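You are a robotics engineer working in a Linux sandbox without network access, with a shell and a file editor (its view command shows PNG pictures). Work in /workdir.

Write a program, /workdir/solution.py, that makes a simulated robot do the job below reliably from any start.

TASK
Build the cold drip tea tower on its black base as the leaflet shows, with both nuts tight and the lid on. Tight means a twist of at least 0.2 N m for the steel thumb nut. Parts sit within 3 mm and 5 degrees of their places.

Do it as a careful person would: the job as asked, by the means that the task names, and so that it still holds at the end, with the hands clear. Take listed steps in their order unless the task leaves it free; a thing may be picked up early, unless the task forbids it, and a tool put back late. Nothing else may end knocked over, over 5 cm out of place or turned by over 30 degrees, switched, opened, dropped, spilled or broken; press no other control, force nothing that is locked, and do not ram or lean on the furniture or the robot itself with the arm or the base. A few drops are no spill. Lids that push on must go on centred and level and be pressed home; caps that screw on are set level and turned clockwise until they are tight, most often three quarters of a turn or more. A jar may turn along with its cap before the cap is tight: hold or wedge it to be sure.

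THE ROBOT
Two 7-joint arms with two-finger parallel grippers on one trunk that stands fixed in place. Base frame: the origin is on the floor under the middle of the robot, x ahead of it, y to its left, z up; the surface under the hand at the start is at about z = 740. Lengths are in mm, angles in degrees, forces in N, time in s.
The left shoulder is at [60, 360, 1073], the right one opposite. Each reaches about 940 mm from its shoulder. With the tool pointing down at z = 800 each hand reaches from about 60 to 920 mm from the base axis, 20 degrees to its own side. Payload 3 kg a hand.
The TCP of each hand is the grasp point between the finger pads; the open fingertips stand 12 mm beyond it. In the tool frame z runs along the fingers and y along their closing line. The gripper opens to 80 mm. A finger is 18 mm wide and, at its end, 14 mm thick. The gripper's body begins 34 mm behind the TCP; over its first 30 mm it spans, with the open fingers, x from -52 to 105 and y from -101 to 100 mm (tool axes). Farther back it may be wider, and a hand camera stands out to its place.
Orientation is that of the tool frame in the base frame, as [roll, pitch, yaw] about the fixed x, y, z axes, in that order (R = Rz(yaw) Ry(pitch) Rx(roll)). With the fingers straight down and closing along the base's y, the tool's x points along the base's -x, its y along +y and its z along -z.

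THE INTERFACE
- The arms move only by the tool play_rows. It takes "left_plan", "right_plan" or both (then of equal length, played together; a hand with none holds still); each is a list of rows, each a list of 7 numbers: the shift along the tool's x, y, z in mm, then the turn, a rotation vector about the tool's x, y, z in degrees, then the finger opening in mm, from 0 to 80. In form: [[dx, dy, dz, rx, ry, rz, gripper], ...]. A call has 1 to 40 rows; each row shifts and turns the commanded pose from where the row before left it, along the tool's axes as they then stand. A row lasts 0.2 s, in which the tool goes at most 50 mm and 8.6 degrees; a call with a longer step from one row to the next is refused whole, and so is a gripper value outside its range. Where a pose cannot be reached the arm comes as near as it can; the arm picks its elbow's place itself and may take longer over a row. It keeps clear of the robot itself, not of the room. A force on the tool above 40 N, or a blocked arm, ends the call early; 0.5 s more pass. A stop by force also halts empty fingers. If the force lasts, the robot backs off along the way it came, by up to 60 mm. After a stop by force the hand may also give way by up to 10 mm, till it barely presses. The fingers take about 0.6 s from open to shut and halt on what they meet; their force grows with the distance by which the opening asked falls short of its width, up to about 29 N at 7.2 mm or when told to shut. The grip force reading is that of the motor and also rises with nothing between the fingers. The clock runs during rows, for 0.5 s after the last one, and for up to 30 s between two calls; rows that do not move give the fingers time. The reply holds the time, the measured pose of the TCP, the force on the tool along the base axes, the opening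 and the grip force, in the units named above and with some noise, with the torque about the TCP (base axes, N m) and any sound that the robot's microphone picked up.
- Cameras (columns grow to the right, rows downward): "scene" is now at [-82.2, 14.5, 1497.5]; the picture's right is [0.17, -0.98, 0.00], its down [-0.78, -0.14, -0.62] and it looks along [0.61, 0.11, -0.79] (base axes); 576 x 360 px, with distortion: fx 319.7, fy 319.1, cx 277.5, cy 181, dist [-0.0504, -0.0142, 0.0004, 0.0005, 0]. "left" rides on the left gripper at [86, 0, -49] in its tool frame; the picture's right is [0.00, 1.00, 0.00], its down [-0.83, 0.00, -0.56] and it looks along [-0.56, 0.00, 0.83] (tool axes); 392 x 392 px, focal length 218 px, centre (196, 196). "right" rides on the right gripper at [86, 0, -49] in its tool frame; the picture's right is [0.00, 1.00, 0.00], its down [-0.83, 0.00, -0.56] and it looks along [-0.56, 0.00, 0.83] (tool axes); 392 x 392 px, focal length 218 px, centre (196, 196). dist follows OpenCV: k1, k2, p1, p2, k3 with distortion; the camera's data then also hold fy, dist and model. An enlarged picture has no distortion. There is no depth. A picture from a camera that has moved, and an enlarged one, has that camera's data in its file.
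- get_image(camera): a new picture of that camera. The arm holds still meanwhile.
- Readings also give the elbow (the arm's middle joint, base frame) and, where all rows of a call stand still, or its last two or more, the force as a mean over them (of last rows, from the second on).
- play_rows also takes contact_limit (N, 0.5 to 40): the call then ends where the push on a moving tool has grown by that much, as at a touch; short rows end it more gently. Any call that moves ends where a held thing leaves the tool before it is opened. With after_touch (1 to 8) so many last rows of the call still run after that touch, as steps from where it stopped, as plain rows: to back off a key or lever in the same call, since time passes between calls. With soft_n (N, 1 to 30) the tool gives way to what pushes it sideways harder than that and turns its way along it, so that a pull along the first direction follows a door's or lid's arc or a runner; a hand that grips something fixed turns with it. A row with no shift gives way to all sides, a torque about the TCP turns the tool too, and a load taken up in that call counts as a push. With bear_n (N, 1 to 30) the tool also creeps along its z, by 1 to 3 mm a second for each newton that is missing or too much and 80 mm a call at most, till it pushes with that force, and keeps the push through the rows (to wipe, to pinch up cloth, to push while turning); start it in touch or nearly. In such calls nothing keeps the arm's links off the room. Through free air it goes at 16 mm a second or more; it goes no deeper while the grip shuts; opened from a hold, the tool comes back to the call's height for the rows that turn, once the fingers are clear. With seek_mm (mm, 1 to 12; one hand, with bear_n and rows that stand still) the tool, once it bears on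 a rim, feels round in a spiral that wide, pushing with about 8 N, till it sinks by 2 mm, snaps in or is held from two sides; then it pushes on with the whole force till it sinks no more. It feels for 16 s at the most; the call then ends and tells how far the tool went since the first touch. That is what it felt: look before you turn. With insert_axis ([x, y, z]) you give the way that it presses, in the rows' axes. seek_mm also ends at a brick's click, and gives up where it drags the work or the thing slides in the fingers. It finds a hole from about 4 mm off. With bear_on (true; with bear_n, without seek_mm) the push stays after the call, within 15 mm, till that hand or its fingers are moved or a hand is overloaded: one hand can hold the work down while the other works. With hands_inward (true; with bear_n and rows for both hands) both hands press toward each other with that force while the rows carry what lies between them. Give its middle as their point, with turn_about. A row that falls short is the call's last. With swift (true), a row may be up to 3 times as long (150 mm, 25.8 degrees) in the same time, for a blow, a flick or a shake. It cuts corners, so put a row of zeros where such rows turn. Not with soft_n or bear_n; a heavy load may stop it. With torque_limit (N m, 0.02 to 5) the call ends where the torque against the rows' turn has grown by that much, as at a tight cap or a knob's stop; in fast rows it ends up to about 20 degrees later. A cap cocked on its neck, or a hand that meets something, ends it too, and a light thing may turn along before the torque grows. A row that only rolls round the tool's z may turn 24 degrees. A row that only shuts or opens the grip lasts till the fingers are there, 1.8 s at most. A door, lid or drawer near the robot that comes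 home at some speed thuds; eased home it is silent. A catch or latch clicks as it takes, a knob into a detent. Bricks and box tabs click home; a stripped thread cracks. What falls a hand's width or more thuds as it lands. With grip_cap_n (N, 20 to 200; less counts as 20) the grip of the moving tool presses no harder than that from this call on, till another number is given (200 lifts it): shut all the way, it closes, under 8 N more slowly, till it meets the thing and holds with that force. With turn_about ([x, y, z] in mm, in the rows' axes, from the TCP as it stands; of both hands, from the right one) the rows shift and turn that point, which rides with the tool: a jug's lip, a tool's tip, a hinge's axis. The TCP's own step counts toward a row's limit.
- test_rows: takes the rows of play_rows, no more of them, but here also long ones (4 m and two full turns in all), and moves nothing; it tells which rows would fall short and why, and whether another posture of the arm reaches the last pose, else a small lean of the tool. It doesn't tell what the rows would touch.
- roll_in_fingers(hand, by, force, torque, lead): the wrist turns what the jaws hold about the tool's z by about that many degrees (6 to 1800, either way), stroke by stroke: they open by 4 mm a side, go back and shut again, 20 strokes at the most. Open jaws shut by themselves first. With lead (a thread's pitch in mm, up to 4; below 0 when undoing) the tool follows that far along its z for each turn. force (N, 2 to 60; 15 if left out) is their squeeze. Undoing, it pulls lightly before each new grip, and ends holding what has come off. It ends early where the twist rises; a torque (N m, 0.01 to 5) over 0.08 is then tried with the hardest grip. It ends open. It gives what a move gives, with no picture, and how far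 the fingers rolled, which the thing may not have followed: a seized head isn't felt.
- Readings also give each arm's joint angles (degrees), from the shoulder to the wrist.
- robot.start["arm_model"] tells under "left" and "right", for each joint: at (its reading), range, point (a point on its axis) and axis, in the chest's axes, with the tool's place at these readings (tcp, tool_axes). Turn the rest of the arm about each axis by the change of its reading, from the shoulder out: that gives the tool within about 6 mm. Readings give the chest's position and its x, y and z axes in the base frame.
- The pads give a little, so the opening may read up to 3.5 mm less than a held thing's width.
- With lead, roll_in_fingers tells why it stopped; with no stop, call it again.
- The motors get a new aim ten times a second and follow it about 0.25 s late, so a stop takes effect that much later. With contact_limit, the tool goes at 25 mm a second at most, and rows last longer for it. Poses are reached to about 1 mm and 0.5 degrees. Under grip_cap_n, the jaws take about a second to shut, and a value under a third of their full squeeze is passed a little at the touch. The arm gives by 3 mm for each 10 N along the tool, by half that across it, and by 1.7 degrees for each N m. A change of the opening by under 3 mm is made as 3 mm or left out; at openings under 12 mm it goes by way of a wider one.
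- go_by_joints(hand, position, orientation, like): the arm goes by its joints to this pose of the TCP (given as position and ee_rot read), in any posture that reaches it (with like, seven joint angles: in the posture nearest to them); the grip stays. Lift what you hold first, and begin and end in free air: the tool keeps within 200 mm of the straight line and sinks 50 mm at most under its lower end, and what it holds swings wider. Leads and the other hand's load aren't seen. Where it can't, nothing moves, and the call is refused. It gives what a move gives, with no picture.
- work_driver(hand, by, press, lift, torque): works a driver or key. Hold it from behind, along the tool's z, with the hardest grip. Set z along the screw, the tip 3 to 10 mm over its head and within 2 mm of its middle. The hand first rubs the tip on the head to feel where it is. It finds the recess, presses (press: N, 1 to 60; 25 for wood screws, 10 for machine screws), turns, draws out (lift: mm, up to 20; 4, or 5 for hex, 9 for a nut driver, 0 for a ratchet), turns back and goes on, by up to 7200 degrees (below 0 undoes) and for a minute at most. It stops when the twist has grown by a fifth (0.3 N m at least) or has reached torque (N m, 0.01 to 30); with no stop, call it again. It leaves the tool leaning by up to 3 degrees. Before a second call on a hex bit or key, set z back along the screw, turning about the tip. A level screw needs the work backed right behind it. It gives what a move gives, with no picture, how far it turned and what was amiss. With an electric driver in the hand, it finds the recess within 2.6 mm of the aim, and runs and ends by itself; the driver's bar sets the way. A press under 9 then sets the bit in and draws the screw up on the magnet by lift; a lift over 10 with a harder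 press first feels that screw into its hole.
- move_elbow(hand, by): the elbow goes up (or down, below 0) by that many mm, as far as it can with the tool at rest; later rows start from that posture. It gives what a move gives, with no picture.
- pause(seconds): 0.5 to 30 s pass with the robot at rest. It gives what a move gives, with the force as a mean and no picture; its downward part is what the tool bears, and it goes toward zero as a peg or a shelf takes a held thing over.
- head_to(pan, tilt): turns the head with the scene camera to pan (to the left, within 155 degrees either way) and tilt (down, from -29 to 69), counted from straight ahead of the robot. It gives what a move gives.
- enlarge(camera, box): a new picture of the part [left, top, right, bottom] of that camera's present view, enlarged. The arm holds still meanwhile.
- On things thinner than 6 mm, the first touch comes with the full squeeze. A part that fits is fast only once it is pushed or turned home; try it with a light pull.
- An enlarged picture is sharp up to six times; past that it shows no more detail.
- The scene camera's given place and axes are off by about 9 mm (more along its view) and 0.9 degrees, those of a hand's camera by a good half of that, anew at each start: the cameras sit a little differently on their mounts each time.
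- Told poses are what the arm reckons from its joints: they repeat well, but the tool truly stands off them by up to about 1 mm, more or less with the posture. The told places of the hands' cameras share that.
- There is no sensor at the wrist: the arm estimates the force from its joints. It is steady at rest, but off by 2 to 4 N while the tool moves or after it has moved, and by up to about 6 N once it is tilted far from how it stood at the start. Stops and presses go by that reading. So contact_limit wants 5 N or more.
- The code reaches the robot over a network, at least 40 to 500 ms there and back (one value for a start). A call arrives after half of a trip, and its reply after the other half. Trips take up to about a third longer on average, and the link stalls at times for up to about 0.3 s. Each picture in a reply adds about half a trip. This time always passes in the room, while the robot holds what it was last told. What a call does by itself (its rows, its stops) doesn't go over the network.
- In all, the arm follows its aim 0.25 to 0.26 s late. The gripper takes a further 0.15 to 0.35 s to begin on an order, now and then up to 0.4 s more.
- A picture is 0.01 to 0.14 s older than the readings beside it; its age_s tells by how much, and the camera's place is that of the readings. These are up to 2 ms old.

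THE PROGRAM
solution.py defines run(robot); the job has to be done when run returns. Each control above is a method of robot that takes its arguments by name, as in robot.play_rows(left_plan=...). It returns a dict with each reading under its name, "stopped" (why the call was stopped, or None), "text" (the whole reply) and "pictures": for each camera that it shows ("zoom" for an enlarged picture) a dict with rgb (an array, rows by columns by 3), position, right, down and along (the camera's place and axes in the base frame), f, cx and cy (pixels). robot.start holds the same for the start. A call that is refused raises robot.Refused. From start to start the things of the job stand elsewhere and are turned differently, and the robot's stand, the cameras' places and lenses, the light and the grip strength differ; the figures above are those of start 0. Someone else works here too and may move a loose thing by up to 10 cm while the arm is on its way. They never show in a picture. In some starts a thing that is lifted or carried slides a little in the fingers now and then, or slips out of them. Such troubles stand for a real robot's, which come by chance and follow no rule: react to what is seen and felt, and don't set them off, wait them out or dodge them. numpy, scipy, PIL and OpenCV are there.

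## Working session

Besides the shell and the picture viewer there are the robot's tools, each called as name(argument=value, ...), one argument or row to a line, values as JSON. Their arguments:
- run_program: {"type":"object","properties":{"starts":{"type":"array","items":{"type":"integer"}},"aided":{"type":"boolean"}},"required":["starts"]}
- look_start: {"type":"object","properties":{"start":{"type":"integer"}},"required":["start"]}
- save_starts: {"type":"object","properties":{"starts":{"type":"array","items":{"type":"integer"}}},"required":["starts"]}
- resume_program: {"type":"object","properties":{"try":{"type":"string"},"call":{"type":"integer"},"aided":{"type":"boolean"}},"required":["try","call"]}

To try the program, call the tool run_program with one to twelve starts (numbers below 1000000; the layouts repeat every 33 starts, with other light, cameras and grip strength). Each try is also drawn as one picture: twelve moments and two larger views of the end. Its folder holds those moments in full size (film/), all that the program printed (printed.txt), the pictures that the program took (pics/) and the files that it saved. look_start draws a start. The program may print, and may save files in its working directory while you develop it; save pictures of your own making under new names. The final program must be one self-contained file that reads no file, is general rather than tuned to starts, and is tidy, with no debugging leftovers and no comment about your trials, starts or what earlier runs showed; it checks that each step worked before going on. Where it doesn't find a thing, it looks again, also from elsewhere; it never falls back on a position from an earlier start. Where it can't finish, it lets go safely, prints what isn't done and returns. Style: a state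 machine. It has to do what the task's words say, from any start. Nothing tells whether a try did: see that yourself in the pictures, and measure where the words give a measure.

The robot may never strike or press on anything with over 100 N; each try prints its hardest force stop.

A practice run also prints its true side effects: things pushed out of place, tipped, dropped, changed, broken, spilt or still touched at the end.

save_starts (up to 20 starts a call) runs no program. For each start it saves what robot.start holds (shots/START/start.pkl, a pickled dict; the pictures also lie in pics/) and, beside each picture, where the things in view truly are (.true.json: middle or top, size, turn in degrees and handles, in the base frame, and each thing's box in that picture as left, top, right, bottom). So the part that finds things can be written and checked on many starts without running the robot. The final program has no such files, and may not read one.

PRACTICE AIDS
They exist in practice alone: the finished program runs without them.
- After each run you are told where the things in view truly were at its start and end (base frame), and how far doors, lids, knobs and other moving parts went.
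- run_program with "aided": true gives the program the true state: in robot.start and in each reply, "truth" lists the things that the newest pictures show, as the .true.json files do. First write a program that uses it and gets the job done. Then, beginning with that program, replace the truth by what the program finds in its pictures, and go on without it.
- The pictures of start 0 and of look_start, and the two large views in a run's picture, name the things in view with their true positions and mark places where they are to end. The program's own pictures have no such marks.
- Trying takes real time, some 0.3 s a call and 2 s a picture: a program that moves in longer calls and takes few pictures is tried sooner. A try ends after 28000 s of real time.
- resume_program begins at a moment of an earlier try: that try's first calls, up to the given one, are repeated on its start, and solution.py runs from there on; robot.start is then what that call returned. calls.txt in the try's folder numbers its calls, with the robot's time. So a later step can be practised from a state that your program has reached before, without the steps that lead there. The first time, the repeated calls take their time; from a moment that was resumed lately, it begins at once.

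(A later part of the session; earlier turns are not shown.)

```bash
cd /workdir && cat src/d_arm.py
```

```text
# ---------------------------------------------------------------------------------------------
# The arms
# ---------------------------------------------------------------------------------------------

CAMERA_MOUNT = frame((86.0, 0.0, -49.2), yaw=90.0, roll=-34.17)
CAMERA_FOCAL, CAMERA_SIZE = 218.3, 392
ELBOW_STRAIGHT = 27.0
TOUCH = 6.0                 # the force, in N, that counts as a touch
ROOM = 22.0                 # the gap that a travelling arm keeps where it can
# Spheres that cover the forearm: how far back from the wrist, how far aside, and the radius.
FOREARM = ((0, -8, 50), (0, 25, 50), (0, 60, 51), (0, 92, 50), (45, 92, 48), (90, 85, 46), (135, 70, 48),
           (175, 40, 58), (215, 15, 62), (255, 0, 62), (300, 0, 62), (345, 0, 62))

Leg = namedtuple("Leg", "stops gap")


class Chain:
    """An arm's joints: which poses it reaches, and where its links then are."""

    def __init__(self, start, side):
        model = start["arm_model"][side]
        chest = pose_of(start["chest position"], np.transpose(start["chest axes"]))
        self.points = apply(chest, model["point"])
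        self.axes = unit(np.array(model["axis"]) @ chest[:3, :3].T)
        self.tool = chest @ pose_of(model["tcp"], np.transpose(model["tool_axes"]))
        self.at, self.limits = np.array(model["at"]), np.array(model["range"], float)
        self.limits[3, 0] = ELBOW_STRAIGHT + 3
        self.shoulder, self.sense = self.points[0], np.sign(self.axes[0, 2])
        self.middle_twist = -self.sense * self.limits[6].mean()

    def forward(self, joints):
        """The tool's poses, and each joint's point and axis."""
        turn, shift = np.tile(np.eye(3), (len(joints), 1, 1)), np.zeros((len(joints), 3))
        points, axes = [], []
        for point, axis, angle in zip(self.points, self.axes, (joints - self.at).T):
            points.append(turn @ point + shift)
            axes.append(turn @ axis)
            turn = turn @ rotation(angle[:, None] * axis)
            shift = points[-1] - turn @ point
        return pose_of(shift, turn) @ self.tool, np.stack(points, 1), np.stack(axes, 1)

    def coordinates(self, poses):
        """Tool poses as bearing, radius and height from the shoulder, wrist twist and two leans."""
        offset = poses[:, :3, 3] - self.shoulder
        azimuth = np.degrees(np.arctan2(offset[:, 1], offset[:, 0]))
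        turn = poses[:, :3, :3] @ POINTING_DOWN[:3, :3].T
        leans = unit(np.cross(turn[:, 2], UP)) * np.degrees(np.arccos(np.clip(turn[:, 2, 2:], -1, 1)))
        level = turn @ rotation(-leans)
        yaw = np.degrees(np.arctan2(level[:, 1, 0], level[:, 0, 0]))
        twist = self.middle_twist + wrapped(yaw - azimuth - self.middle_twist)
        return np.column_stack([azimuth, length(offset[:, :2]), poses[:, 2, 3], twist, leans[:, :2]])

    def poses(self, coordinates):
        azimuth, radius, z, twist, lean_x, lean_y = np.transpose(coordinates)
        x = self.shoulder[0] + radius * np.cos(np.radians(azimuth))
        y = self.shoulder[1] + radius * np.sin(np.radians(azimuth))
        turn = rotation((azimuth + twist)[:, None] * UP) @ rotation(np.column_stack([lean_x, lean_y, 0 * z]))
        return pose_of(np.column_stack([x, y, z]), turn @ POINTING_DOWN[:3, :3])

    def between(self, first, last, pace):
        """Tool poses, one for each row, that lead from one pose to another and come to rest."""
        start, end = self.coordinates(np.array([first, last]))
        change = end - start
        way = length(np.array([np.radians(change[0]) * max(start[1], end[1]), change[1], change[2]]))
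        turn = abs(change[0] + change[3]) + length(change[4:])
        count = int(1.5 * max(way / pace, turn / 8)) + 1
        time = np.minimum(np.arange(1, count + 2)[:, None] / count, 1)
        return self.poses(start + time ** 2 * (3 - 2 * time) * change)

    def solve(self, poses):
        """Joint angles with the elbow up, and how far they are from their limits (below 0: beyond)."""
        coordinates, free = self.coordinates(poses), [0, 1, 3, 4, 5, 6]
        joints = np.tile([0.0, 10.0, 0.0, 110.0, 0.0, 60.0, 0.0], (len(poses), 1))
        joints[:, 0], joints[:, 6] = self.sense * coordinates[:, 0], -self.sense * coordinates[:, 3]
        for _ in range(16):
            tools, points, axes = self.forward(joints)
            turn = rotation_vector(poses[:, :3, :3] @ tools[:, :3, :3].transpose(0, 2, 1))
            error = np.hstack([poses[:, :3, 3] - tools[:, :3, 3], 200 * np.radians(turn)])
            change = np.concatenate([np.cross(axes, tools[:, None, :3, 3] - points), 200 * axes], 2)[:, free]
            normal = change @ change.transpose(0, 2, 1) + 20 * np.eye(6)
            step = np.degrees(np.linalg.solve(normal, change @ error[..., None])[..., 0])
            joints[:, free] += step / np.maximum(1, abs(step).max(1, keepdims=True) / 25)
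            joints[:, 3] = np.maximum(joints[:, 3], ELBOW_STRAIGHT + 2)
        ease = np.minimum(joints - self.limits[:, 0], self.limits[:, 1] - joints).min(1)
        return joints, np.where(length(error) < 1, ease, -length(error))

    def spheres(self, joints):
        """The tool's poses, and spheres (x, y, z, radius) that cover the arm from elbow to wrist."""
        tools, points, axes = self.forward(joints)
        elbow, wrist, inwards = points[:, 3], points[:, 4], self.sense * axes[:, 5]
        forearm = unit(axes[:, 4] * np.sign(((elbow - wrist) * axes[:, 4]).sum(1, keepdims=True)))
        balls = [(wrist + back * forearm + aside * inwards, radius) for back, aside, radius in FOREARM]
        balls += [(elbow, 85)] + [(tools[:, :3, 3] - back * tools[:, :3, 2], 48) for back in (180, 210, 245)]
        balls.append(((balls[0][0] + balls[-2][0]) / 2, 48))
        balls = [np.column_stack([centre, np.full(len(centre), radius)]) for centre, radius in balls]
        return tools, np.stack(balls, 1)

    def cloud(self, joints):
        """The arm and its hand in one posture, as an obstacle to the other arm."""
        tools, balls = self.spheres(joints[None])
        column = [[*self.shoulder - drop * UP, 100] for drop in range(0, 350, 70)]
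        return np.vstack([balls[0], cloud_of([Body(PALM, tools[0])]), column])

    def gaps(self, joints, cloud, opening, load=None):
        """For each posture, the least gap to the cloud and, but for the fingers, to the table."""
        gaps = []
        for pose, balls in zip(*self.spheres(joints)):
            local = apply(inverse(pose), cloud[:, :3])
            near = length(local - [0, 0, -50]) < 220 + cloud[:, 3]
            local, radii = local[near], cloud[near, 3]
            high = cloud[cloud[:, 2] + cloud[:, 3] > balls[:, 2].min() - 120]
            found = [lowest(pose, PALM.corners) - TABLE, PALM.distance(local) - radii,
                     finger_shape(round(opening)).distance(local) - radii,
                     length(high[:, None, :3] - balls[:, :3]) - high[:, 3:] - balls[:, 3]]
            if load:
                found += [load.shape.distance(apply(inverse(load.pose), local)) - radii,
                          lowest(pose, corners_of(load)) - TABLE]
            gaps.append(min(values.min(initial=60) for values in found))
        return np.array(gaps)


class Arm:
    """One arm with its gripper and its camera."""

    def __init__(self, robot, side):
        self.robot, self.side = robot, side
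        self.chain, self.camera = Chain(robot.start, side), Camera()
        self.outwards = np.sign(self.chain.shoulder[1])
        self.home = tool_pose((330, 520 * self.outwards, 1150), 0)
        self.stowed = self.chain.cloud(self.chain.solve(self.home[None])[0][0])
        self.opening = 80.0         # the commanded opening
        self.load = None            # the held body, in the tool's frame
        self.read(robot.start)
        self.aim = self.pose        # the commanded pose, from which rows are counted

    def read(self, reply):
        self.reply, self.stopped = reply, reply.get("stopped")
        self.pose = frame(reply[self.side + "_position"], *reply[self.side + "_ee_rot"][::-1])
        self.width = reply[self.side + "_gripper_width"]
        self.joints = np.array(reply[self.side + "_joint angles"])

    def check_load(self):
        if self.load and (self.width < self.opening + 3 or "left the tool" in (self.stopped or "")):
            self.load = None
            raise Trouble("the part has left the fingers")

    @property
    def held(self):
        """The held body where it now is."""
        return Body(self.load.shape, self.pose @ self.load.pose)

    def corners(self):
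        """Of the hand and its load, in the tool's frame."""
        loads = [corners_of(self.load)] if self.load else []
        return np.vstack([PALM.corners, finger_shape(round(self.width)).corners, *loads])

    # ----- short moves, by rows

    def play(self, poses, **options):
        """Plays a row for each pose, and tells whether all of them ran."""
        for first in range(0, len(poses), 40):
            rows, aim = [], self.aim
            for pose in poses[first:first + 40]:
                step, aim = inverse(aim) @ pose, pose
                rows.append(np.r_[step[:3, 3], rotation_vector(step[:3, :3]), self.opening].tolist())
            self.read(self.robot.play_rows(**{self.side + "_plan": rows}, **options))
            distance, angle = apart(aim, self.pose)
            self.aim = self.pose if self.stopped or distance > 3 or angle > 1 else aim
            self.check_load()
            if self.stopped or distance > 15 or angle > 5:
                return False
        return True

    def glide(self, goal, pace, **options):
        return self.play(self.chain.between(self.aim, goal, pace), **options)

    def go(self, goal, pace=40.0):
        if not self.glide(goal, pace):
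            raise Trouble(f"the {self.side} arm was stopped ({self.stopped or 'out of reach'})")

    def rise(self, way, pace=25.0):
        self.go(shifted(self.aim, way * UP), pace)

    def steer(self, goal, point=(0, 0, 0), tolerance=0.4, tries=4):
        """Corrects the pose in small steps till a point that rides on the tool is where it belongs."""
        for attempt in range(tries):
            error = apply(goal, point) - apply(self.pose, point)
            turn = rotation_vector(goal[:3, :3] @ self.pose[:3, :3].T)
            if length(error * [1, 1, 0.3]) < tolerance and length(turn) < 1.1 * tolerance:
                break
            gain = 0.9 if attempt == 0 and length(error) > 1.5 else 0.6
            axes = rotation(gain * turn * (length(turn) > 0.5 * tolerance)) @ self.aim[:3, :3]
            nearer = pose_of(apply(self.aim, point) + gain * error - axes @ point, axes)
            if not self.glide(nearer, 4.0, contact_limit=TOUCH):
                break

    def lower(self, stretches, limit=TOUCH, up=UP):
        """Goes down by stretches of (way, way in a row), and tells whether it touched something."""
        steps = [way / np.ceil(way / pace) for way, pace in stretches if way > 0
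                 for _ in range(int(np.ceil(way / pace)))]
        return not self.play([shifted(self.aim, -way * up) for way in np.cumsum(steps)], contact_limit=limit)

    def feel_in(self):
        """Feels around under a light push till the load sinks on."""
        self.play([self.aim] * 2, bear_n=TOUCH, seek_mm=2.0)
        self.aim = self.pose

    # ----- long moves, by the joints

    def leg(self, start, end, cloud, floor=0.0, first=None):
        """The stops between two sets of coordinates, and the least gap on the way through them."""
        change = abs(end - start)
        count = int(max(change[0] / 50, change[1:3].max() / 260, length(change[4:]) / 55)) + 2
        poses = self.chain.poses(np.linspace(start, end, count))
        joints, ease = self.chain.solve(poses)
        if first is not None:
            joints[0], ease[0] = first, 0
        if ease.min() < 0:
            return Leg([], -np.inf)
        path = np.vstack([np.linspace(a, b, int(max(abs(b - a) / [2, 2, 2, 2, 5, 5, 8])) + 2)
                          for a, b in zip(joints, joints[1:])])
        if lowest(self.chain.forward(path)[0], self.corners()).min() < floor:
            return Leg([], -np.inf)
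        gaps = self.chain.gaps(path, cloud, self.width, self.load)
        # A leg out of a tight place is as good as it can be if it gets no tighter.
        gap = ROOM if not floor and gaps.min() > gaps[0] - 1 else gaps.min()
        return Leg(list(zip(poses, joints)), min(gap, ROOM))

    def exits(self, place, height, cloud, first=None):
        """The two best legs from a place up to a height, each with the coordinates of its end."""
        ends = [(place[0], np.clip(place[1], 330, radius), height, place[3], *share * place[4:].round(1))
                for share, radius in itertools.product((1, 0), (900, 740, 620))]
        legs = [(self.leg(place, end, cloud, first=first), end) for end in np.array([*dict.fromkeys(ends)])]
        return sorted((entry for entry in legs if entry[0].gap > 3), key=lambda entry: -entry[0].gap)[:2]

    def route(self, goal, cloud, floor):
        """The stops of the lowest way to the goal that is in reach and has room all along."""
        start, end = self.chain.coordinates(np.array([self.pose, goal]))
        best = Leg([], 3.0)
        for height in max(start[2], end[2]) + np.array([0, 40, 80, 130, 190, 260, 340]):
            exits = self.exits(start, height, cloud, self.joints), self.exits(end, height, cloud)
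            for (up, over_start), (down, over_end) in itertools.product(*exits):
                over = self.leg(over_start, over_end, cloud, floor)
                gap = min(up.gap, over.gap, down.gap)
                if gap > best.gap:
                    best = Leg(up.stops[1:] + over.stops[1:] + down.stops[-2::-1], gap)
                if best.gap >= ROOM:
                    return best.stops
        if not best.stops:
            raise Trouble(f"the {self.side} arm has no free way")
        return best.stops

    def travel(self, goal, cloud, floor):
        """Goes to the goal; on the level part of the way, hand and load stay over the floor."""
        for pose, joints in self.route(goal, cloud, floor):
            if max(apart(self.aim, pose)) > 1.5:
                self.swing(pose, joints)

    def swing(self, pose, joints):
        angles = Rotation.from_matrix(pose[:3, :3]).as_euler("xyz", degrees=True)
        try:
            self.read(self.robot.go_by_joints(hand=self.side, position=pose[:3, 3].tolist(),
                                              orientation=angles.tolist(), like=joints.tolist()))
        except self.robot.Refused:
            self.go(pose)
            return
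        arrived = not self.stopped and apart(self.pose, pose)[0] < 5
        self.aim = pose if arrived else self.pose
        self.check_load()
        if not arrived:
            raise Trouble(f"the {self.side} arm was stopped on its way ({self.stopped})")

    # ----- the fingers and the camera

    def set_fingers(self, opening):
        self.opening = float(np.clip(opening, 0, 80))
        self.play([self.aim])

    def take(self, load, width):
        """Shuts the fingers on a body of that width, and tells whether they hold it."""
        self.set_fingers(width + 0.5)
        self.set_fingers(width - 12)
        if -5 < self.width - width < 3:
            self.load = load
        return self.load is not None

    def let_go(self, opening):
        self.load = None
        self.set_fingers(min(opening, self.width + 3.5))
        self.set_fingers(opening)

    def screw(self, torque, pitch):
        """Turns on what the fingers hold, and tells whether it has got that tight."""
        self.load = None
        self.read(self.robot.roll_in_fingers(hand=self.side, by=1800, force=15, torque=torque, lead=pitch))
        self.aim, self.opening = self.pose, self.width
        return "torque asked for" in (self.stopped or "")

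    def frame_around(self, points):
        """The part of the camera's picture that just holds the points; None for all of it."""
        local = apply(inverse(self.pose @ CAMERA_MOUNT @ self.camera.mount), points)
        pixels = CAMERA_SIZE / 2 + CAMERA_FOCAL * local[:, :2] / np.maximum(local[:, 2:], 1)
        pixels = np.clip(pixels, 0, CAMERA_SIZE)
        side = int(np.clip(1.1 * np.ptp(pixels, axis=0).max() + 8, 66, CAMERA_SIZE))
        left, top = np.clip((pixels.min(0) + pixels.max(0) - side) / 2, 0, CAMERA_SIZE - side).astype(int)
        return (left, top, left + side, top + side) if side < 0.9 * CAMERA_SIZE else None

    def look(self, box=None):
        """A picture from the hand's camera, or of a part of its view."""
        if box is None:
            picture = self.robot.get_image(camera=self.side)["pictures"][self.side]
        else:
            picture = self.robot.enlarge(camera=self.side, box=[*map(int, box)])["pictures"]["zoom"]
        view, expected = View(picture, self.camera), self.pose @ CAMERA_MOUNT
        self.camera.offsets.append(np.r_[view.told[:3, 3] - expected[:3, 3],
                                         rotation_vector(view.told[:3, :3] @ expected[:3, :3].T)])
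        view.place()
        view.tool = view.nominal @ inverse(CAMERA_MOUNT)
        hand = (HOUSING, finger_shape(round(self.width)))
        view.riders = [Body(shape, inverse(CAMERA_MOUNT)) for shape in hand]
        return view

    def look_at(self, *bodies):
        return self.look(self.frame_around(corners_of(*bodies)))
```

```bash
cd /workdir && cat src/e_scene.py src/f_planner.py
```

```text
# ---------------------------------------------------------------------------------------------
# The things on the table
# ---------------------------------------------------------------------------------------------

# A part goes into its support at x along it.  Its foot meets the support at the height "entry"
# and comes to rest at the height "seat", where it is pressed with "press" N.  The fingertips
# have to stay over the height "rim".  Heights are counted from the support's foot.
Step = namedtuple("Step", "part support x entry seat press rim", defaults=(TOUCH, 0.0))
NUT_SEAT = UPPER_SHOULDER + SHELF_THICKNESS
STEPS = (
    Step("flask", "base", 0.0, RING_TOP, PLATE_TOP),
    Step("dark shelf", "base", 0.0, UPPER_SHOULDER, LOWER_SHOULDER),
    Step("green glass", "dark shelf", 0.0, SHELF_THICKNESS, SHELF_THICKNESS - SPIGOT),
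    Step("sieve", "green glass", 0.0, GREEN_HEIGHT, GREEN_FLOOR, rim=GREEN_HEIGHT),
    Step("pale shelf", "base", 0.0, POST_TOP, UPPER_SHOULDER),
    Step("first nut", "base", -POST_X, POST_TOP, NUT_SEAT),
    Step("second nut", "base", POST_X, POST_TOP, NUT_SEAT),
    Step("blue glass", "pale shelf", 0.0, SHELF_THICKNESS, SHELF_THICKNESS - SPIGOT),
    Step("lid", "blue glass", 0.0, BLUE_HEIGHT, BLUE_HEIGHT - LID_PLUG, press=12.0),
)
# The plainest parts are looked for first, so that the others cannot be mistaken for them.
SEARCH_ORDER = ("blue glass", "green glass", "flask", "pale shelf", "dark shelf", "lid", "sieve",
                "first nut", "second nut")
WORK_AREA = ((170, -520), (1040, 560))
SEEN = 0.5                  # the least match of a thing that counts as seen


class Scene:
    """Where the things are thought to be."""

    def __init__(self):
        self.places = {}            # the pose of each thing that has been found and is not held
        self.built = []             # the parts that are in the tower and have been checked
        self.table = None           # the outline of the table top
        self.disturbed = False      # whether parts may have fallen over

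    def body(self, name):
        return Body(SHAPES[name], self.places[name])

    def bodies(self, *left_out):
        return [self.body(name) for name in self.places if name not in left_out]

    def tower(self):
        return [self.body(name) for name in ["base", *self.built]]

    def over_base(self, point, margin=0.0):
        return (abs(apply(inverse(self.places["base"]), point)[:2]) < np.add((90, 60), margin)).all()

    def tower_top(self):
        return corners_of(*(body for body in self.bodies() if self.over_base(body.pose[:3, 3])))[:, 2].max()

    def seat(self, step, height=None):
        """A part's pose in the middle of its support, or at a height over it."""
        return self.places[step.support] @ frame((step.x, 0, step.seat if height is None else height))

    def place(self, step):
        """The point where a part's foot belongs, however its support sits in the tower."""
        return np.r_[apply(self.places["base"], (step.x, 0, 0))[:2], self.seat(step)[2, 3]]

    def in_seat(self, step, pose):
        """Whether a part at that pose has entered its seat."""
        foot = inverse(self.seat(step, step.entry)) @ pose
        return length(foot[:2, 3]) < 4 and step.seat - step.entry - 4 < foot[2, 3] < -2 and lean(foot) < 10

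    def put(self, name, pose):
        """Notes a thing's pose; the whole tower goes along with any of its parts."""
        old = self.places.get(name, pose)
        pose = SHAPES[name].aligned(pose, old)
        if name == "base" or name in self.built:
            turn = bearing(pose[:3, 0]) - bearing(old[:3, 0]) if SHAPES[name].symmetry == 180 else 0.0
            change = frame((*pose[:2, 3], 0), turn) @ frame((*-old[:2, 3], 0))
            for member in {"base", *self.built} & set(self.places):
                self.places[member] = change @ self.places[member]
        if name not in self.places or name not in ("base", *self.built):
            self.places[name] = pose

    def target(self, name):
        """The shape by which a thing is measured, and the bodies that may hide it."""
        if name == "base":
            return Tower(self.tower()), self.bodies("base", *self.built)
        return SHAPES[name], self.bodies(name)

    def accept(self, name, views, fits, held=()):
        """Notes the fit that matches best, if it matches well enough, and tells whether it does."""
        shape, others = self.target(name)
        matches = [fit.quality + 0.2 * colour_match(views, Body(shape, fit.pose), [*others, *held])
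                   if fit.quality > SEEN - 0.2 else 0.0 for fit in fits]
        if max(matches, default=0) < SEEN:
            return False
        self.put(name, fits[np.argmax(matches)].pose)
        return True

    def find_table(self, views):
        chart = Chart(views, self.bodies(), cell=8.0)
        seen = cv2.morphologyEx(np.uint8(chart.layer("table", 0) > 0.5), cv2.MORPH_OPEN, np.ones((5, 5)))
        things = [body.pose[:2, 3] for body in self.bodies()]
        self.table = cv2.convexHull(np.float32([*chart.cells[seen > 0], *things]))

    def on_table(self, point, margin):
        return cv2.pointPolygonTest(self.table, (float(point[0]), float(point[1])), True) > margin

    def find_leaflet(self, views):
        others = self.bodies("leaflet")
        for rough in Chart(views, others, cell=4.0).candidates(SHAPES["leaflet"], 1):
            if rough.quality > 0.4:
                leaflet = Body(SHAPES["leaflet"], rough.pose)
                self.places["leaflet"] = measure(views, leaflet, others, reach=45.0, turn=7.0).pose

    def find(self, name, views, around=None, reach=150.0):
        """Looks for a thing on the table, everywhere or around a point."""
        shape, others = self.target(name)
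        low, high = WORK_AREA if around is None else (around[:2] - reach - 120, around[:2] + reach + 120)
        allowed = None if around is None else lambda cells: length(cells - around[:2]) < reach
        chart = Chart(views, others, low, high)
        standing = [(measure(views, Body(shape, rough.pose), others, reach=9.0), rough.quality)
                    for rough in chart.candidates(shape, 5, allowed)]
        standing = [(fit.quality + colours, fit) for fit, colours in standing if fit.quality > SEEN - 0.15]
        fits = [max(standing, key=lambda entry: entry[0])[1]] if standing else []
        if self.disturbed and shape.colour:
            for point in chart.blobs(shape, 8 if shape.colour == "edge" else 3, allowed):
                fits += measure_fallen(views, shape, point, others) if self.on_table(point, 0) else []
        return self.accept(name, views, fits)

    def find_on_top(self, name, views):
        """Looks for a part on the base plate and on the shelves."""
        shape, others = self.target(name)
        tops = [apply(body.pose, body.shape.boxes[0][1] * UP) for body in others if body.shape.symmetry == 180]
        return any(self.accept(name, views, measure_fallen(views, shape, top, others, 84.0)) for top in tops)

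    def find_in_tower(self, step, views):
        """Looks for a part in its seat, or caught on the way into it."""
        shape, others = self.target(step.part)
        seated = measure(views, Body(shape, self.seat(step)), others, 3.0, 2.0)
        offsets = grid(span(3, 1.5), span(3, 1.5), np.arange(0, step.entry - step.seat + 4, 1.5))
        rough = search(views, shape, [seated.pose], offsets, others, 1.5).pose
        slack = resting_slack(shape, rough, side=1.0, height=3.0, tilt=3.0)
        caught = refine(views, Body(shape, rough), others, slack)
        return self.accept(step.part, views, [caught if caught.quality > seated.quality + 0.1 else seated])

    def confirm(self, name, views, reach=6.0, held=()):
        """Measures a thing where it is thought to be, and tells whether it is there."""
        shape, others = self.target(name)
        fit = measure(views, Body(shape, self.places[name]), [*others, *held], reach, turn=min(6.0, reach))
        return self.accept(name, views, [fit], held)

    def inspect(self, name, views):
        """Decides anew in which way a part rests where it is."""
        (shape, others), pose = self.target(name), self.places[name]
        point = np.r_[apply(pose, shape.middle)[:2], lowest(pose, shape.corners)]
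        self.accept(name, views, measure_fallen(views, shape, point, others, 9.0))

    def locate(self, name, views, held=()):
        """Measures a thing; if it has been moved, looks around for it."""
        return self.confirm(name, views, 12.0, held) or self.find(name, views, self.places[name][:3, 3])

    def review(self, views):
        """Locates the loose parts that the pictures show well, and names those that are gone."""
        loose = [name for name in SEARCH_ORDER if name in self.places and name not in self.built]
        return [name for name in loose
                if max(view.share(self.body(name), self.bodies(name)) for view in views) > 0.6
                and not self.locate(name, views)]

    def adjust(self, name, views, held):
        """Corrects a thing's pose by what little of it the pictures show; tells whether it is there."""
        body = self.body(name)
        slack = resting_slack(*body, side=0.8, height=0.2, turn=0.15)
        fit = refine(views, body, [*self.bodies(name), *held], slack, (1.6, 1.1, 0.7))
        if fit.quality > 0.4:
            self.put(name, fit.pose)
        return fit.quality > 0.4
# ---------------------------------------------------------------------------------------------
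# Grips, and the choice among them
# ---------------------------------------------------------------------------------------------

# pose is the tool's in the part's frame; seats tells whether the part can go into the tower so.
Grip = namedtuple("Grip", "pose width opening cost seats", defaults=(False,))
# lift is the way from the pose back to where the hand is free.
Pick = namedtuple("Pick", "arm grip pose lift merit")
# tool is the tool's pose for letting go of a part, and pose the part's after that.
Rest = namedtuple("Rest", "tool pose lift useful")

HOVER = 100.0
MOST_TILT = 51.0
TIP_GAP = 2.5               # between the fingertips and what a part rests on


def round_grips(height, slanted_height, width, opening):
    """Grips on a standing round part; slanted ones reach farther."""
    grips = [Grip(tool_pose((0, 0, height), 0), width, opening, 0, True)]
    for tilt in (-15, 15, -30, 30, -45, 45):
        grips.append(Grip(tool_pose((0, 0, slanted_height), 0, tilt), width, opening, abs(tilt) / 6))
    return grips + [Grip(tool_pose((6, 0, slanted_height), 0, -48), width, opening, 14)]


def shelf_grips(hole, low):
    """Grips on a shelf.  If it sits low, the hand passes the posts only with a finger in its hole."""
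    inner = np.sqrt(hole ** 2 - 9 ** 2)
    grips = [Grip(tool_pose((0, side * (29 + inner) / 2, 14.5), 0), 29 - inner, 43 - inner, 20 * (not low), True)
             for side in (-1, 1)]
    for x, tilt in itertools.product((0, -30, 30, -60, 60), (0, -18, 18, -33, 33)):
        cost = abs(tilt) / 6 + abs(x) / 15
        grips.append(Grip(tool_pose((x, 0, 15 + 2 * bool(tilt)), 0, tilt), 58, 80, cost, not (low or cost)))
    for tilt in (0, -12, 12, -22, 22):
        inner = np.sqrt(hole ** 2 - (9 + abs(tilt) / 14) ** 2)
        pose = tool_pose(((82 + inner) / 2, -tilt / 12, 16.5), 90, tilt)
        grips.append(Grip(pose, 82 - inner, 80, 8 + abs(tilt) / 3))
    return grips


STANDING_GRIPS = {
    "flask": round_grips(48, 46, 56, 76),
    "dark shelf": shelf_grips(19, low=True),
    "green glass": round_grips(64, 64, 52, 76),
    "sieve": round_grips(57, 53, 14, 40),
    "pale shelf": shelf_grips(16, low=False),
    "first nut": round_grips(16, 17, 25, 48),
    "second nut": round_grips(16, 17, 25, 48),
    "blue glass": round_grips(80, 82, 58, 80),
    "lid": round_grips(28, 29, 18, 44),
}
# For fallen parts: the grip's height on the axis where the fingers lean against it by 45, 90
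# and 135 degrees, the width there, and the opening.
FALLEN_GRIPS = {
    "flask": ((44, 28, 16), 56, 76),
    "green glass": ((64, 50, 28), 52, 74),
    "sieve": ((49, 49, 49), 14, 40),
    "first nut": ((15, 10, 6), 25, 48),
    "second nut": ((15, 10, 6), 25, 48),
    "blue glass": ((82, 55, 29), 58, 80),
    "lid": ((10, 10, 8), 59, 80),
}


def grips_for(name, pose):
    if not posture(pose):
        return STANDING_GRIPS[name]
    (heights, width, opening), grips = FALLEN_GRIPS[name], []
    for slant, side in itertools.product((0, -15, 15, -30, 30, -38, 38, -45, 45, -50, 50), (-1, 1)):
        tilt = wrapped(side * (lean(pose) + slant))
        height = np.interp(abs(tilt), (45, 90, 135), heights)
        grips.append(Grip(tool_pose((0, 0, height), 0, tilt), width, opening, abs(slant) / 6))
    return grips


def workable(tools):
    """Which of the tool poses point down enough, with a closing line that is level enough."""
    return (tools[..., 2, 2] < -np.cos(np.radians(MOST_TILT))) & (abs(tools[..., 2, 1]) < 0.45)


def ways_to_rest(shape, grip_pose, opening):
    """For a part held so: pairs of the tool's pose at letting go and the part's, most upright first.

    They are counted from a point of the table.  The part may be let go a little tipped.
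    """
    ways = []
    for rest in shape.leans:
        for share, side in itertools.product((0, 0.5, -0.5, 1, -1), (1, -1) if 0 < rest < 180 else (1,)):
            tool = shape.resting(side * rest + share * shape.steady) @ grip_pose
            short = max(0.0, 1.5 - lowest(tool, finger_shape(round(opening)).corners))
            if workable(tool) and short < 4 and lowest(tool, PALM.corners) + short > 3.5:
                ways.append((shifted(tool, short * UP), shape.resting(side * rest)))
            if not shape.steady:
                break
    return ways


def best_pose(arm, poses, cloud, opening, lift):
    """Of some tool poses that are come at from above, the index of the roomiest, and its merit."""
    ways = np.linspace(0, lift, int(lift / 35) + 2)
    joints, ease = arm.chain.solve(backed(poses[:, None], ways).reshape(-1, 4, 4))
    joints, ease = joints.reshape(len(poses), -1, 7), ease.reshape(len(poses), -1).min(1)
    merit = np.full(len(poses), -np.inf)
    for index in np.flatnonzero(ease >= 0):
        gap = arm.chain.gaps(joints[index], cloud, opening).min()
        if gap >= 2.5:
            merit[index] = 12 * np.log(min(gap, 40) / 3) + 6 * np.log(min(ease[index] + 1, 40))
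    return merit.argmax(), merit.max()


# The wrist's twist, the hand's height, and the direction in which the camera then sees the base.
BASE_VIEWS = ((0, 1130, 0, 0), (-70, 1070, 0.5, -0.3), (-30, 1070, -0.5, -0.3), (30, 1050, 0, -0.45),
              (90, 1070, 0.5, -0.3), (125, 1070, -0.5, -0.3))


class Planner:
    """Chooses hands, grips and places."""

    def __init__(self, scene, arms):
        self.scene, self.arms = scene, arms

    def cloud(self, arm, *left_out):
        """What that arm has to keep clear of while the other is stowed."""
        return np.vstack([cloud_of(self.scene.bodies(*left_out))]
                         + [other.stowed for other in self.arms if other is not arm])

    def cloud_at_seat(self, arm, step):
        return self.cloud(arm, step.part, *[step.support] * bool(step.rim))

    def lift(self, point):
        """How far the hand has to rise from a part that rests at the point till it is free."""
        return max(HOVER, (self.scene.tower_top() + 30 - point[2]) * self.scene.over_base(point, 125))

    def views_of_base(self, arm):
        """Tool poses that show the base from several sides and distances."""
        middle, cloud, found = self.scene.places["base"][:3, 3] + 105 * UP, self.cloud(arm), []
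        outwards = bearing(middle - arm.chain.shoulder)
        for twist, height, aside, down in BASE_VIEWS:
            for share, tilt in itertools.product((1.0, 0.75, 0.5), (0, 10, 20)):
                pose = tool_pose((0, 0, height), outwards + share * twist * arm.chain.sense, tilt)
                camera = pose @ CAMERA_MOUNT
                ray, way = camera[:3, :3] @ [aside * arm.chain.sense, down, 1], middle - camera[:3, 3]
                pose = shifted(pose, way - ray * way[2] / ray[2])
                joints, ease = arm.chain.solve(pose[None])
                if ease[0] > 8 and arm.chain.gaps(joints, cloud, 80)[0] > ROOM:
                    found.append(pose)
                    break
        return found

    def seating(self, arm, step, grip_pose, opening):
        """The best tool pose that seats the part held so, and its merit."""
        seat = self.scene.seat(step)
        poses = seat @ SHAPES[step.part].spins @ grip_pose
        lift = self.scene.tower_top() + 30 - seat[2, 3]
        index, merit = best_pose(arm, poses, self.cloud_at_seat(arm, step), opening, lift)
        return poses[index], merit

    def seaters(self, step):
        """The pairs of arm and grip that can seat the part, each with its merit."""
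        merits = [(arm, grip, self.seating(arm, step, grip.pose, grip.width + 6)[1])
                  for arm in self.arms for grip in STANDING_GRIPS[step.part] if grip.seats]
        return [entry for entry in merits if np.isfinite(entry[2])]

    def picks(self, step, pose, choices):
        """The ways to take the part at that pose, best first; a choice is an arm, a grip and a merit."""
        shape, found = SHAPES[step.part], []
        level = lowest(pose, shape.corners)
        lift = self.lift(np.r_[pose[:2, 3], level])
        if step.rim and self.scene.in_seat(step, pose):
            level = self.scene.seat(step, step.rim)[2, 3] - TIP_GAP / 2
            clouds = {arm: self.cloud_at_seat(arm, step) for arm in self.arms}
        else:
            clouds = {arm: self.cloud(arm, step.part) for arm in self.arms}
        for arm, grip, bonus in choices:
            tools = pose @ shape.spins @ grip.pose
            short = np.maximum(0, level + TIP_GAP - lowest(tools, finger_shape(round(grip.opening)).corners))
            tools = backed(tools, short / way_out(tools)[:, 2].clip(0.1))[workable(tools) & (short < 10)]
            if len(tools):
                index, merit = best_pose(arm, tools, clouds[arm], grip.opening, lift)
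                merit += bonus - grip.cost - 20 * abs(tools[index, 2, 1])
                found += [Pick(arm, grip, tools[index], lift, merit)] if np.isfinite(merit) else []
        return sorted(found, key=lambda pick: -pick.merit)

    def useful_picks(self, step, pose, seaters):
        """The picks that get a standing part into the tower, or a fallen one more upright."""
        if not posture(pose):
            return self.picks(step, pose, seaters)
        choices = []
        for grip in grips_for(step.part, pose):
            ways = ways_to_rest(SHAPES[step.part], grip.pose, grip.opening)
            if ways and posture(ways[0][1]) < posture(pose):
                choices += [(arm, grip, 0.0) for arm in self.arms]
        return self.picks(step, pose, choices)

    def spots(self, name):
        """Poses on the table with room around them for the part, the best first."""
        shape, cloud = SHAPES[name], cloud_of(self.scene.bodies(name))
        level, found = np.column_stack([cloud[:, :2], np.full(len(cloud), TABLE + 5)]), []
        yaws = np.arange(0, 180, 30) if shape.symmetry == 180 else [0]
        for x, y, yaw in grid(np.arange(280, 820, 35), np.arange(-420, 420, 35), yaws):
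            pose = frame((x, y, TABLE), yaw)
            room = length(level - pose[:3, 3]).min() - shape.radius
            if shape.symmetry == 180 and -55 < room < 70:
                room = shape.distance(apply(inverse(pose), level)).min()
            if room > 22 and self.scene.on_table((x, y), 90):
                found.append((apart(pose, self.scene.places["base"])[0] / 10 - min(room, 70), pose))
        return [pose for _, pose in sorted(found, key=lambda entry: entry[0])]

    def relay(self, step, arm, load, opening, seaters):
        """Where to set a held part down, as upright as can be, so that it can go on from there."""
        cloud, spots = self.cloud(arm, step.part), self.spots(step.part)[:90]
        best, most = None, -np.inf
        for tool, resting in ways_to_rest(load.shape, inverse(load.pose), opening):
            good = tried = 0
            for spot in spots:
                placings, lift = spot @ load.shape.spins, self.lift(spot[:3, 3])
                index, merit = best_pose(arm, placings @ tool, cloud, opening, lift)
                if np.isfinite(merit):
                    onward = self.useful_picks(step, placings[index] @ resting, seaters)
                    good, tried = good + bool(onward), tried + 1
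                    merit += onward[0].merit - good if onward else -1000
                    rest = Rest(placings[index] @ tool, placings[index] @ resting, lift, bool(onward))
                    best, most = (rest, merit) if merit > most else (best, most)
                if good == 8 or tried == 24:
                    break
            if good:
                break
        return best

    def choose(self, step):
        """How to take the part, and whether it can go straight into the tower."""
        shape, pose, seaters = *self.scene.body(step.part), self.seaters(step)
        if not seaters:
            raise Trouble("neither hand has room to put the part into the tower")
        useful = self.useful_picks(step, pose, seaters)
        if useful and not posture(pose):
            return useful[0], True
        choices = itertools.product(self.arms, grips_for(step.part, pose), [0.0])
        for picks, worst in ((useful, posture(pose) - 1), (self.picks(step, pose, choices), posture(pose))):
            for pick in picks[:6]:
                load = Body(shape, inverse(pick.pose) @ shape.aligned(pose, pick.pose))
                rest = self.relay(step, pick.arm, load, pick.grip.opening, seaters)
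                if rest and rest.useful and posture(rest.pose) <= worst:
                    return pick, False
        raise Trouble("neither hand can get at the part")
```

```bash
cd /workdir && cat src/g_task.py
```

```text
# ---------------------------------------------------------------------------------------------
# The job
# ---------------------------------------------------------------------------------------------

class State(enum.Enum):
    """Each value is the name of the Builder's method for that state."""
    PARK = "park"
    FIND_BASE = "find_base"
    CALIBRATE = "calibrate"
    SURVEY = "survey"
    CHOOSE = "choose"
    APPROACH = "approach"
    GRASP = "grasp"
    LIFT = "lift"
    SET_DOWN = "set_down"
    CARRY = "carry"
    ALIGN = "align"
    INSERT = "insert"
    TIGHTEN = "tighten"
    SETTLE = "settle"
    RELEASE = "release"
    CHECK = "check"
    RECOVER = "recover"
    ABANDON = "abandon"
    FINISH = "finish"
    DONE = "done"


OVER_PARTS, OVER_ALL = TABLE + 100, TABLE + 285
GAP = 7.0                   # between a part and its support, for the last look
NUT_TORQUE, NUT_PITCH = 0.35, 1.25
WELL_PLACED, PLACED = 1.8, 3.0
MOST_TROUBLES, MOST_PICKS, MOST_REGRIPS = 7, 16, 2      # for each part
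# Where a part is aimed, try after try, beside the measured middle of its seat.
NUDGES = ((0, 0), (0, 0), (0.9, 0), (-0.5, 0.8), (-0.5, -0.8), (-1.7, 0), (0.9, 1.5), (0.9, -1.5))
QUARTERS = [(x, y, x + 200, y + 200) for x in (0, 192) for y in (0, 192)]
# Where a hand looks at the table from: x, y outwards on its own side, z, yaw inwards, tilt.
VIEWPOINTS = ((470, 220, 1230, 0, -15), (680, 150, 1120, 0, -15), (380, 330, 1120, 60, -5),
              (640, 300, 1120, 110, -5), (420, 60, 1130, -50, -10))


class Builder:
    """The state machine: each state is a method that returns the next state."""

    def __init__(self, robot):
        self.robot, self.scene = robot, Scene()
        self.arms = [Arm(robot, "left"), Arm(robot, "right")]
        self.planner = Planner(self.scene, self.arms)
        self.steps = list(STEPS)    # those still to do
        self.count = Counter()      # of the troubles and tries with the present part
        self.arm = self.pick = None
        self.direct = False         # whether the pick takes the part straight into the tower
        self.tight = False          # whether the present part, if a nut, has reached its torque

    def run(self):
        state = State.PARK
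        while state is not State.DONE:
            try:
                state = getattr(self, state.value)()
            except (Trouble, self.robot.Refused) as trouble:
                print(f"{state.value}, {self.step.part if self.steps else 'at the end'}: {trouble}")
                state = self.after_trouble(state)
        left = ", ".join(step.part for step in self.steps)
        print(f"Not done; these are not in the tower: {left}." if left else "The tower is built.")

    def after_trouble(self, state):
        self.count["troubles"] += 1
        if state in (State.ABANDON, State.FINISH):
            return State.FINISH if state is State.ABANDON else State.DONE
        if self.count["troubles"] > MOST_TROUBLES:
            return State.ABANDON
        return state if state in (State.PARK, State.FIND_BASE, State.CALIBRATE) else State.RECOVER

    @property
    def step(self):
        return self.steps[0]

    @property
    def is_nut(self):
        return self.step.part.endswith("nut")

    @property
    def is_shelf(self):
        return self.step.part.endswith("shelf")

    # ----- moving and looking

    def other(self, arm):
        return self.arms[arm is self.arms[0]]

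    def floor(self):
        return OVER_PARTS if "leaflet" in self.scene.places else OVER_ALL

    def stow(self, arm):
        if apart(arm.pose, arm.home)[0] > 10:
            other = self.other(arm)
            cloud = np.vstack([cloud_of(self.scene.bodies()), other.chain.cloud(other.joints)])
            arm.travel(arm.home, cloud, self.floor())

    def travel(self, arm, goal):
        self.stow(self.other(arm))
        arm.travel(goal, self.planner.cloud(arm), self.floor())

    def back_off(self, arm):
        """Takes the hand and its load up, as far as the arm can, till they are clear of what is near."""
        near = "base" in self.scene.places and self.scene.over_base(arm.pose[:3, 3], 20)
        way = (self.scene.tower_top() + 23 if near else OVER_PARTS) - lowest(arm.pose, arm.corners())
        if way > 0:
            arm.glide(backed(arm.aim, way), 15.0)

    def measure_load(self, view):
        """Finds out how the part sits in the fingers, and returns it as the picture shows it."""
        fit = measure_held(view, self.arm.load)
        if fit.quality < 0.4:
            raise Trouble("the part is not seen in the fingers")
        self.arm.load = Body(self.arm.load.shape, fit.pose)
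        return Body(self.arm.load.shape, view.tool @ fit.pose)

    def locate(self, name, view, held=()):
        if not self.scene.locate(name, [view], held):
            raise Trouble(f"the {name} is not where it was")

    def over_seat(self, height):
        """The tool pose that holds the part's foot at this height over its support's."""
        shape, pose = self.arm.held
        return shape.aligned(self.scene.seat(self.step, height), pose) @ inverse(self.arm.load.pose)

    def height_of(self, z):
        return z - self.scene.places[self.step.support][2, 3]

    def foot_height(self):
        return self.height_of(self.arm.held.pose[2, 3])

    def rest_height(self):
        """The lowest height to which the fingers can take the part's foot."""
        fingertips = self.height_of(lowest(self.arm.pose, finger_shape(0).corners))
        return max(self.step.seat, self.foot_height() - fingertips + self.step.rim + 1.2)

    # ----- getting ready

    def park(self):
        for arm in self.arms:
            arm.rise(max(0.0, OVER_ALL + 40 - arm.pose[2, 3]))
        for arm in self.arms:
            self.stow(arm)
        return State.FIND_BASE

    def find_base(self):
        camera = Camera()
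        for pan, tilt in ((0, 50), (20, 45), (-20, 55)):
            self.robot.head_to(pan=pan, tilt=tilt)
            view = View(self.robot.get_image(camera="scene")["pictures"]["scene"], camera)
            for fit in Chart([view], [], cell=4.0).candidates(SHAPES["base"], 1):
                if fit.quality > 0.5:
                    self.scene.places["base"] = fit.pose
                    return State.CALIBRATE
        raise Trouble("the base is not seen")

    def calibrate(self):
        """Each hand's camera finds its own mount from pictures of the base."""
        for arm in self.arms:
            sightings, base, arm.camera.mount = [], self.scene.places["base"], np.eye(4)
            for pose in self.planner.views_of_base(arm):
                self.travel(arm, pose)
                if not sightings:
                    chart = Chart([arm.look()], [], base[:2, 3] - 280, base[:2, 3] + 280)
                    base = next((fit.pose for fit in chart.candidates(SHAPES["base"], 1)), base)
                view = arm.look(arm.frame_around(apply(base, ROUGH_BASE.corners * 1.15)))
                fit, sighting = sight_base(view, base, 25.0)
                if fit.quality > 0.6:
                    sightings.append(sighting)
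                    base, miss = calibrate(arm.camera, sightings, base)
                    self.scene.places["base"] = base
            if len(sightings) < 4 or miss > 1.0:
                raise Trouble(f"the {arm.side} camera's pictures of the base do not agree")
        return State.SURVEY

    def survey(self):
        """Looks over the table, from one place after another, till every thing is found."""
        scene, part, views = self.scene, self.step.part, []
        for x, y, z, yaw, tilt in VIEWPOINTS:
            first = not views
            for arm in self.arms[::-1]:
                self.travel(arm, tool_pose((x, y * arm.outwards, z), -yaw * arm.outwards, tilt))
                views += [arm.look(box) for box in QUARTERS]
            if first and scene.disturbed:
                scene.locate("base", views)
                for name in scene.review(views):
                    del scene.places[name]
            if "leaflet" not in scene.places:
                scene.find_leaflet(views)
            for name in SEARCH_ORDER:
                if name not in scene.places:
                    scene.find(name, views)
            if scene.disturbed and part not in scene.places and not scene.find_in_tower(self.step, views):
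                scene.find_on_top(part, views)
            scene.find_table(views)
            if len(scene.places) == len(SHAPES):
                break
        for name in ("leaflet", part):
            if name not in scene.places:
                raise Trouble(f"the {name} is not seen")
        return State.CHOOSE

    # ----- taking a part

    def choose(self):
        if self.step.part not in self.scene.places:
            return State.SURVEY
        self.count["picks"] += 1
        if self.count["picks"] > MOST_PICKS:
            return State.ABANDON
        self.pick, self.direct = self.planner.choose(self.step)
        self.arm = self.pick.arm
        return State.APPROACH

    def approach(self):
        """Comes over the part and looks whether it and its neighbours are as they were."""
        name, arm, scene = self.step.part, self.arm, self.scene
        planned = dict(scene.places)
        arm.set_fingers(self.pick.grip.opening)
        self.travel(arm, backed(self.pick.pose, self.pick.lift))
        view = arm.look()
        scene.review([view])
        self.locate(name, view)
        if scene.disturbed and not scene.in_seat(self.step, scene.places[name]):
            scene.inspect(name, [arm.look_at(scene.body(name))])
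        moved = max(apart(pose, scene.places[other])[0] for other, pose in planned.items())
        if max(moved, self.follow_part(planned[name])) > 8:
            return State.CHOOSE
        return State.GRASP

    def follow_part(self, before):
        """Moves the pick along with the part's newly measured pose, and tells by how much it turned."""
        now = self.scene.places[self.step.part]
        turns = self.is_shelf or posture(now) == 1 or posture(now) != posture(before)
        change = now @ inverse(before) if turns else frame((now - before)[:3, 3])
        self.pick = self.pick._replace(pose=change @ self.pick.pose)
        return apart(change, np.eye(4))[1]

    def grasp(self):
        """Goes down to the part, with a look at it half way and one at the end, and shuts the fingers."""
        name, arm, scene = self.step.part, self.arm, self.scene
        arm.go(backed(self.pick.pose, self.pick.lift))
        up = way_out(self.pick.pose)
        for way, pace in ((35.0, 5.0), (0.0, 2.5)):
            if arm.lower([((arm.pose - self.pick.pose)[:3, 3] @ up - way, pace)], up=up):
                raise Trouble("the hand met something on its way to the part")
            before = scene.places[name]
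            if not scene.confirm(name, [arm.look_at(scene.body(name))], 4.0):
                raise Trouble("the part is not under the fingers")
            self.follow_part(before)
            arm.steer(backed(self.pick.pose, way), tolerance=0.7, tries=2)
        # The fingers will centre the part between them, and leave it as it is in the other two ways.
        pose = SHAPES[name].aligned(scene.places[name], self.pick.pose)
        planned, found = inverse(self.pick.pose) @ pose, inverse(arm.pose) @ pose
        load = Body(SHAPES[name], shifted(planned, (found - planned)[:3, 3] * [1, 0, 1]))
        if not arm.take(load, self.pick.grip.width):
            raise Trouble("the fingers did not shut on the part")
        del scene.places[name]
        self.count["nudges"] = self.count["setbacks"] = 0
        return State.LIFT

    def lift(self):
        """Lifts the part; one that has been taken again in its seat stays in there."""
        step, arm = self.step, self.arm
        if self.direct and self.scene.in_seat(step, arm.held.pose):
            if self.is_nut:
                return State.TIGHTEN
            arm.rise(2.0)
            self.measure_load(arm.look_at(arm.held))
            return State.INSERT
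        arm.go(backed(arm.aim, self.pick.lift), 25.0)
        return State.CARRY if self.direct else State.SET_DOWN

    def set_down(self):
        """Puts the part on a free spot from which it can be taken anew."""
        step, arm, opening = self.step, self.arm, self.pick.grip.opening
        self.measure_load(arm.look_at(arm.held))
        rest = self.planner.relay(step, arm, arm.load, opening, self.planner.seaters(step))
        if rest is None:
            raise Trouble("there is no free spot for the part")
        letting_go = rest.tool @ arm.load.pose
        self.travel(arm, backed(rest.tool, rest.lift))
        view = arm.look()
        self.scene.review([view])
        self.measure_load(view)
        goal = letting_go @ inverse(arm.load.pose)
        goal = shifted(goal, max(0.0, TABLE + 1.5 - lowest(goal, finger_shape(round(opening)).corners)) * UP)
        arm.go(backed(goal, rest.lift))
        spare = min(4.0, lowest(goal, finger_shape(round(opening)).corners) - TABLE - 1.5)
        arm.lower([(rest.lift - 6, 5.0), (6 + spare, 0.8)], up=way_out(goal))
        if arm.pose[2, 3] > goal[2, 3] + 5:
            raise Trouble("the part met something over the table")
        self.scene.places[step.part] = rest.pose
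        arm.let_go(opening)
        arm.go(backed(arm.aim, rest.lift), 25.0)
        self.locate(step.part, arm.look())
        return State.CHOOSE

    # ----- putting it into the tower

    def carry(self):
        """Brings the part over the tower and measures both."""
        step, arm, seat = self.step, self.arm, self.scene.seat(self.step)
        seated, merit = self.planner.seating(arm, step, inverse(arm.load.pose), self.pick.grip.width + 6)
        if not np.isfinite(merit) or not workable(seated):
            return State.SET_DOWN
        over = shifted(seated, (self.scene.tower_top() + 25 - seat[2, 3]) * UP)
        if self.is_shelf:
            # It would hide the posts, so it is held aside: away from the hand, or towards the arm.
            side = (seat - seated)[:3, 3] + (arm.chain.shoulder - seat[:3, 3]) / 100
            over = shifted(over, 77 * np.sign(side @ seat[:3, 1]) * seat[:3, 1])
        self.travel(arm, over)
        view = arm.look()
        self.locate("base", view, [self.measure_load(view)])
        return State.ALIGN

    def align(self):
        """Holds the part just over its seat, looks at both, and steers the one over the other."""
        step, arm, scene = self.step, self.arm, self.scene
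        if self.foot_height() > step.entry + GAP + 3:
            arm.go(self.over_seat(max(step.entry + GAP, self.height_of(scene.tower_top() + 12))), 15.0)
            if arm.lower([(self.foot_height() - step.entry - GAP, 4.0)]):
                raise Trouble("the part met something over its place")
        corners = arm.load.shape.corners
        around = [apply(arm.held.pose, corners * [1.3, 1.3, 0.8]),
                  apply(scene.seat(step, step.entry - 8), corners * [1.3, 1.3, 0])]
        view = arm.look(arm.frame_around(np.vstack(around)))
        held = [self.measure_load(view)]
        if not self.is_shelf and not scene.adjust(step.support, [view], held):
            self.locate("base", arm.look(), held)
        goal = shifted(self.over_seat(step.entry + GAP - 3), (*NUDGES[self.count["nudges"]], 0))
        if apart(arm.pose, goal)[0] > 12:
            raise Trouble("the part and its seat are far apart")
        arm.steer(goal, arm.load.pose[:3, 3])
        return State.INSERT

    def insert(self):
        """Lowers the part into its seat; if it catches, lifts it for another try."""
        step, arm, height = self.step, self.arm, self.foot_height()
        if self.is_nut:
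            arm.lower([(height - step.seat, 0.7)])
            if self.foot_height() < step.entry - 1.2:
                return State.TIGHTEN
        else:
            inside, nearly = min(height, step.entry - 3), self.rest_height() + 2
            caught = arm.lower([(height - inside, 0.8), (inside - nearly, max(1.0, (inside - nearly) / 30))])
            if caught and self.is_shelf and nearly < self.foot_height() < step.entry - 2:
                arm.feel_in()
            if self.foot_height() < nearly + 1.5:
                return State.SETTLE
        self.count["nudges"] += 1
        if self.count["nudges"] >= len(NUDGES):
            self.count["nudges"] = 0
            raise Trouble("the part does not go in")
        arm.rise(step.entry + GAP - self.foot_height(), 6.0)
        return State.ALIGN

    def tighten(self):
        step, arm = self.step, self.arm
        self.scene.places[step.part] = self.scene.seat(step)
        deepest = arm.pose[2, 3] - (self.foot_height() - step.seat) - 2.5
        for _ in range(5):
            self.tight = arm.screw(NUT_TORQUE, NUT_PITCH)
            if arm.stopped or arm.pose[2, 3] < deepest:
                break
        return State.RELEASE

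    def settle(self):
        """Uses the seat's play to bring the part nearer to the tower's middle, and presses it home."""
        step, arm, rest = self.step, self.arm, self.rest_height()
        inwards = self.scene.place(step) - self.scene.seat(step)[:3, 3]
        goal = shifted(self.over_seat(rest + 2), inwards * min(1.0, 0.6 / (length(inwards) + 1e-6)))
        arm.steer(goal, arm.load.pose[:3, 3], tries=3)
        arm.lower([(self.foot_height() - rest + step.press / 2 * (rest <= step.seat), 0.6)], step.press)
        if self.foot_height() > rest + 2:
            raise Trouble("the part does not go home")
        return State.RELEASE

    def release(self):
        step, arm = self.step, self.arm
        self.scene.places[step.part] = self.scene.seat(step)
        arm.let_go(self.pick.grip.width + (16 if step.rim else 6))
        arm.rise(max(45.0, self.scene.tower_top() + 35 - arm.pose[2, 3]), 15.0)
        return State.CHECK

    def check(self):
        """Measures the part against the tower; one that sits badly or is not tight is taken again."""
        step, arm, scene = self.step, self.arm, self.scene
        self.locate("base", arm.look_at(*scene.tower()))
        if not scene.find_in_tower(step, [arm.look_at(scene.body(step.part))]):
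            raise Trouble("the part is not seen in its place")
        pose = scene.places[step.part]
        allowed = WELL_PLACED if self.count["regrips"] < MOST_REGRIPS else PLACED
        if length(pose[:3, 3] - scene.place(step)) > allowed or lean(pose) > 3 or self.is_nut and not self.tight:
            self.count["regrips"] += 1
            return State.CHOOSE
        scene.built.append(step.part)
        del self.steps[0]
        self.count, self.tight = Counter(), False
        return State.CHOOSE if self.steps else State.FINISH

    # ----- after a trouble, and at the end

    def recover(self):
        """Backs off; a part that is still held is tried again, any other is looked for anew."""
        step, arm, scene = self.step, self.arm, self.scene
        if arm is None:
            return State.SURVEY
        if not arm.load:
            arm.set_fingers(max(arm.opening, self.pick.grip.width + 6))
        self.back_off(arm)
        if arm.load:
            self.count["setbacks"] += 1
            return State.CARRY if self.direct and self.count["setbacks"] == 1 else State.SET_DOWN
        scene.disturbed = True
        scene.places.pop(step.part, None)
        if scene.over_base(arm.pose[:3, 3]):
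            if scene.find_in_tower(step, [arm.look_at(Body(SHAPES[step.part], scene.seat(step)))]):
                return State.CHECK
        return State.SURVEY

    def abandon(self):
        """Gives the job up; a part that is still held is put on the table."""
        if self.arm and self.arm.load:
            self.back_off(self.arm)
            self.set_down()
        return State.FINISH

    def finish(self):
        for arm in self.arms:
            if arm.load:
                arm.lower([(lowest(arm.pose, arm.corners()) - TABLE + 3, 3.0)])
                arm.let_go(arm.width + 10)
            self.back_off(arm)
        for arm in self.arms:
            self.stow(arm)
        return State.DONE


def run(robot):
    Builder(robot).run()
```

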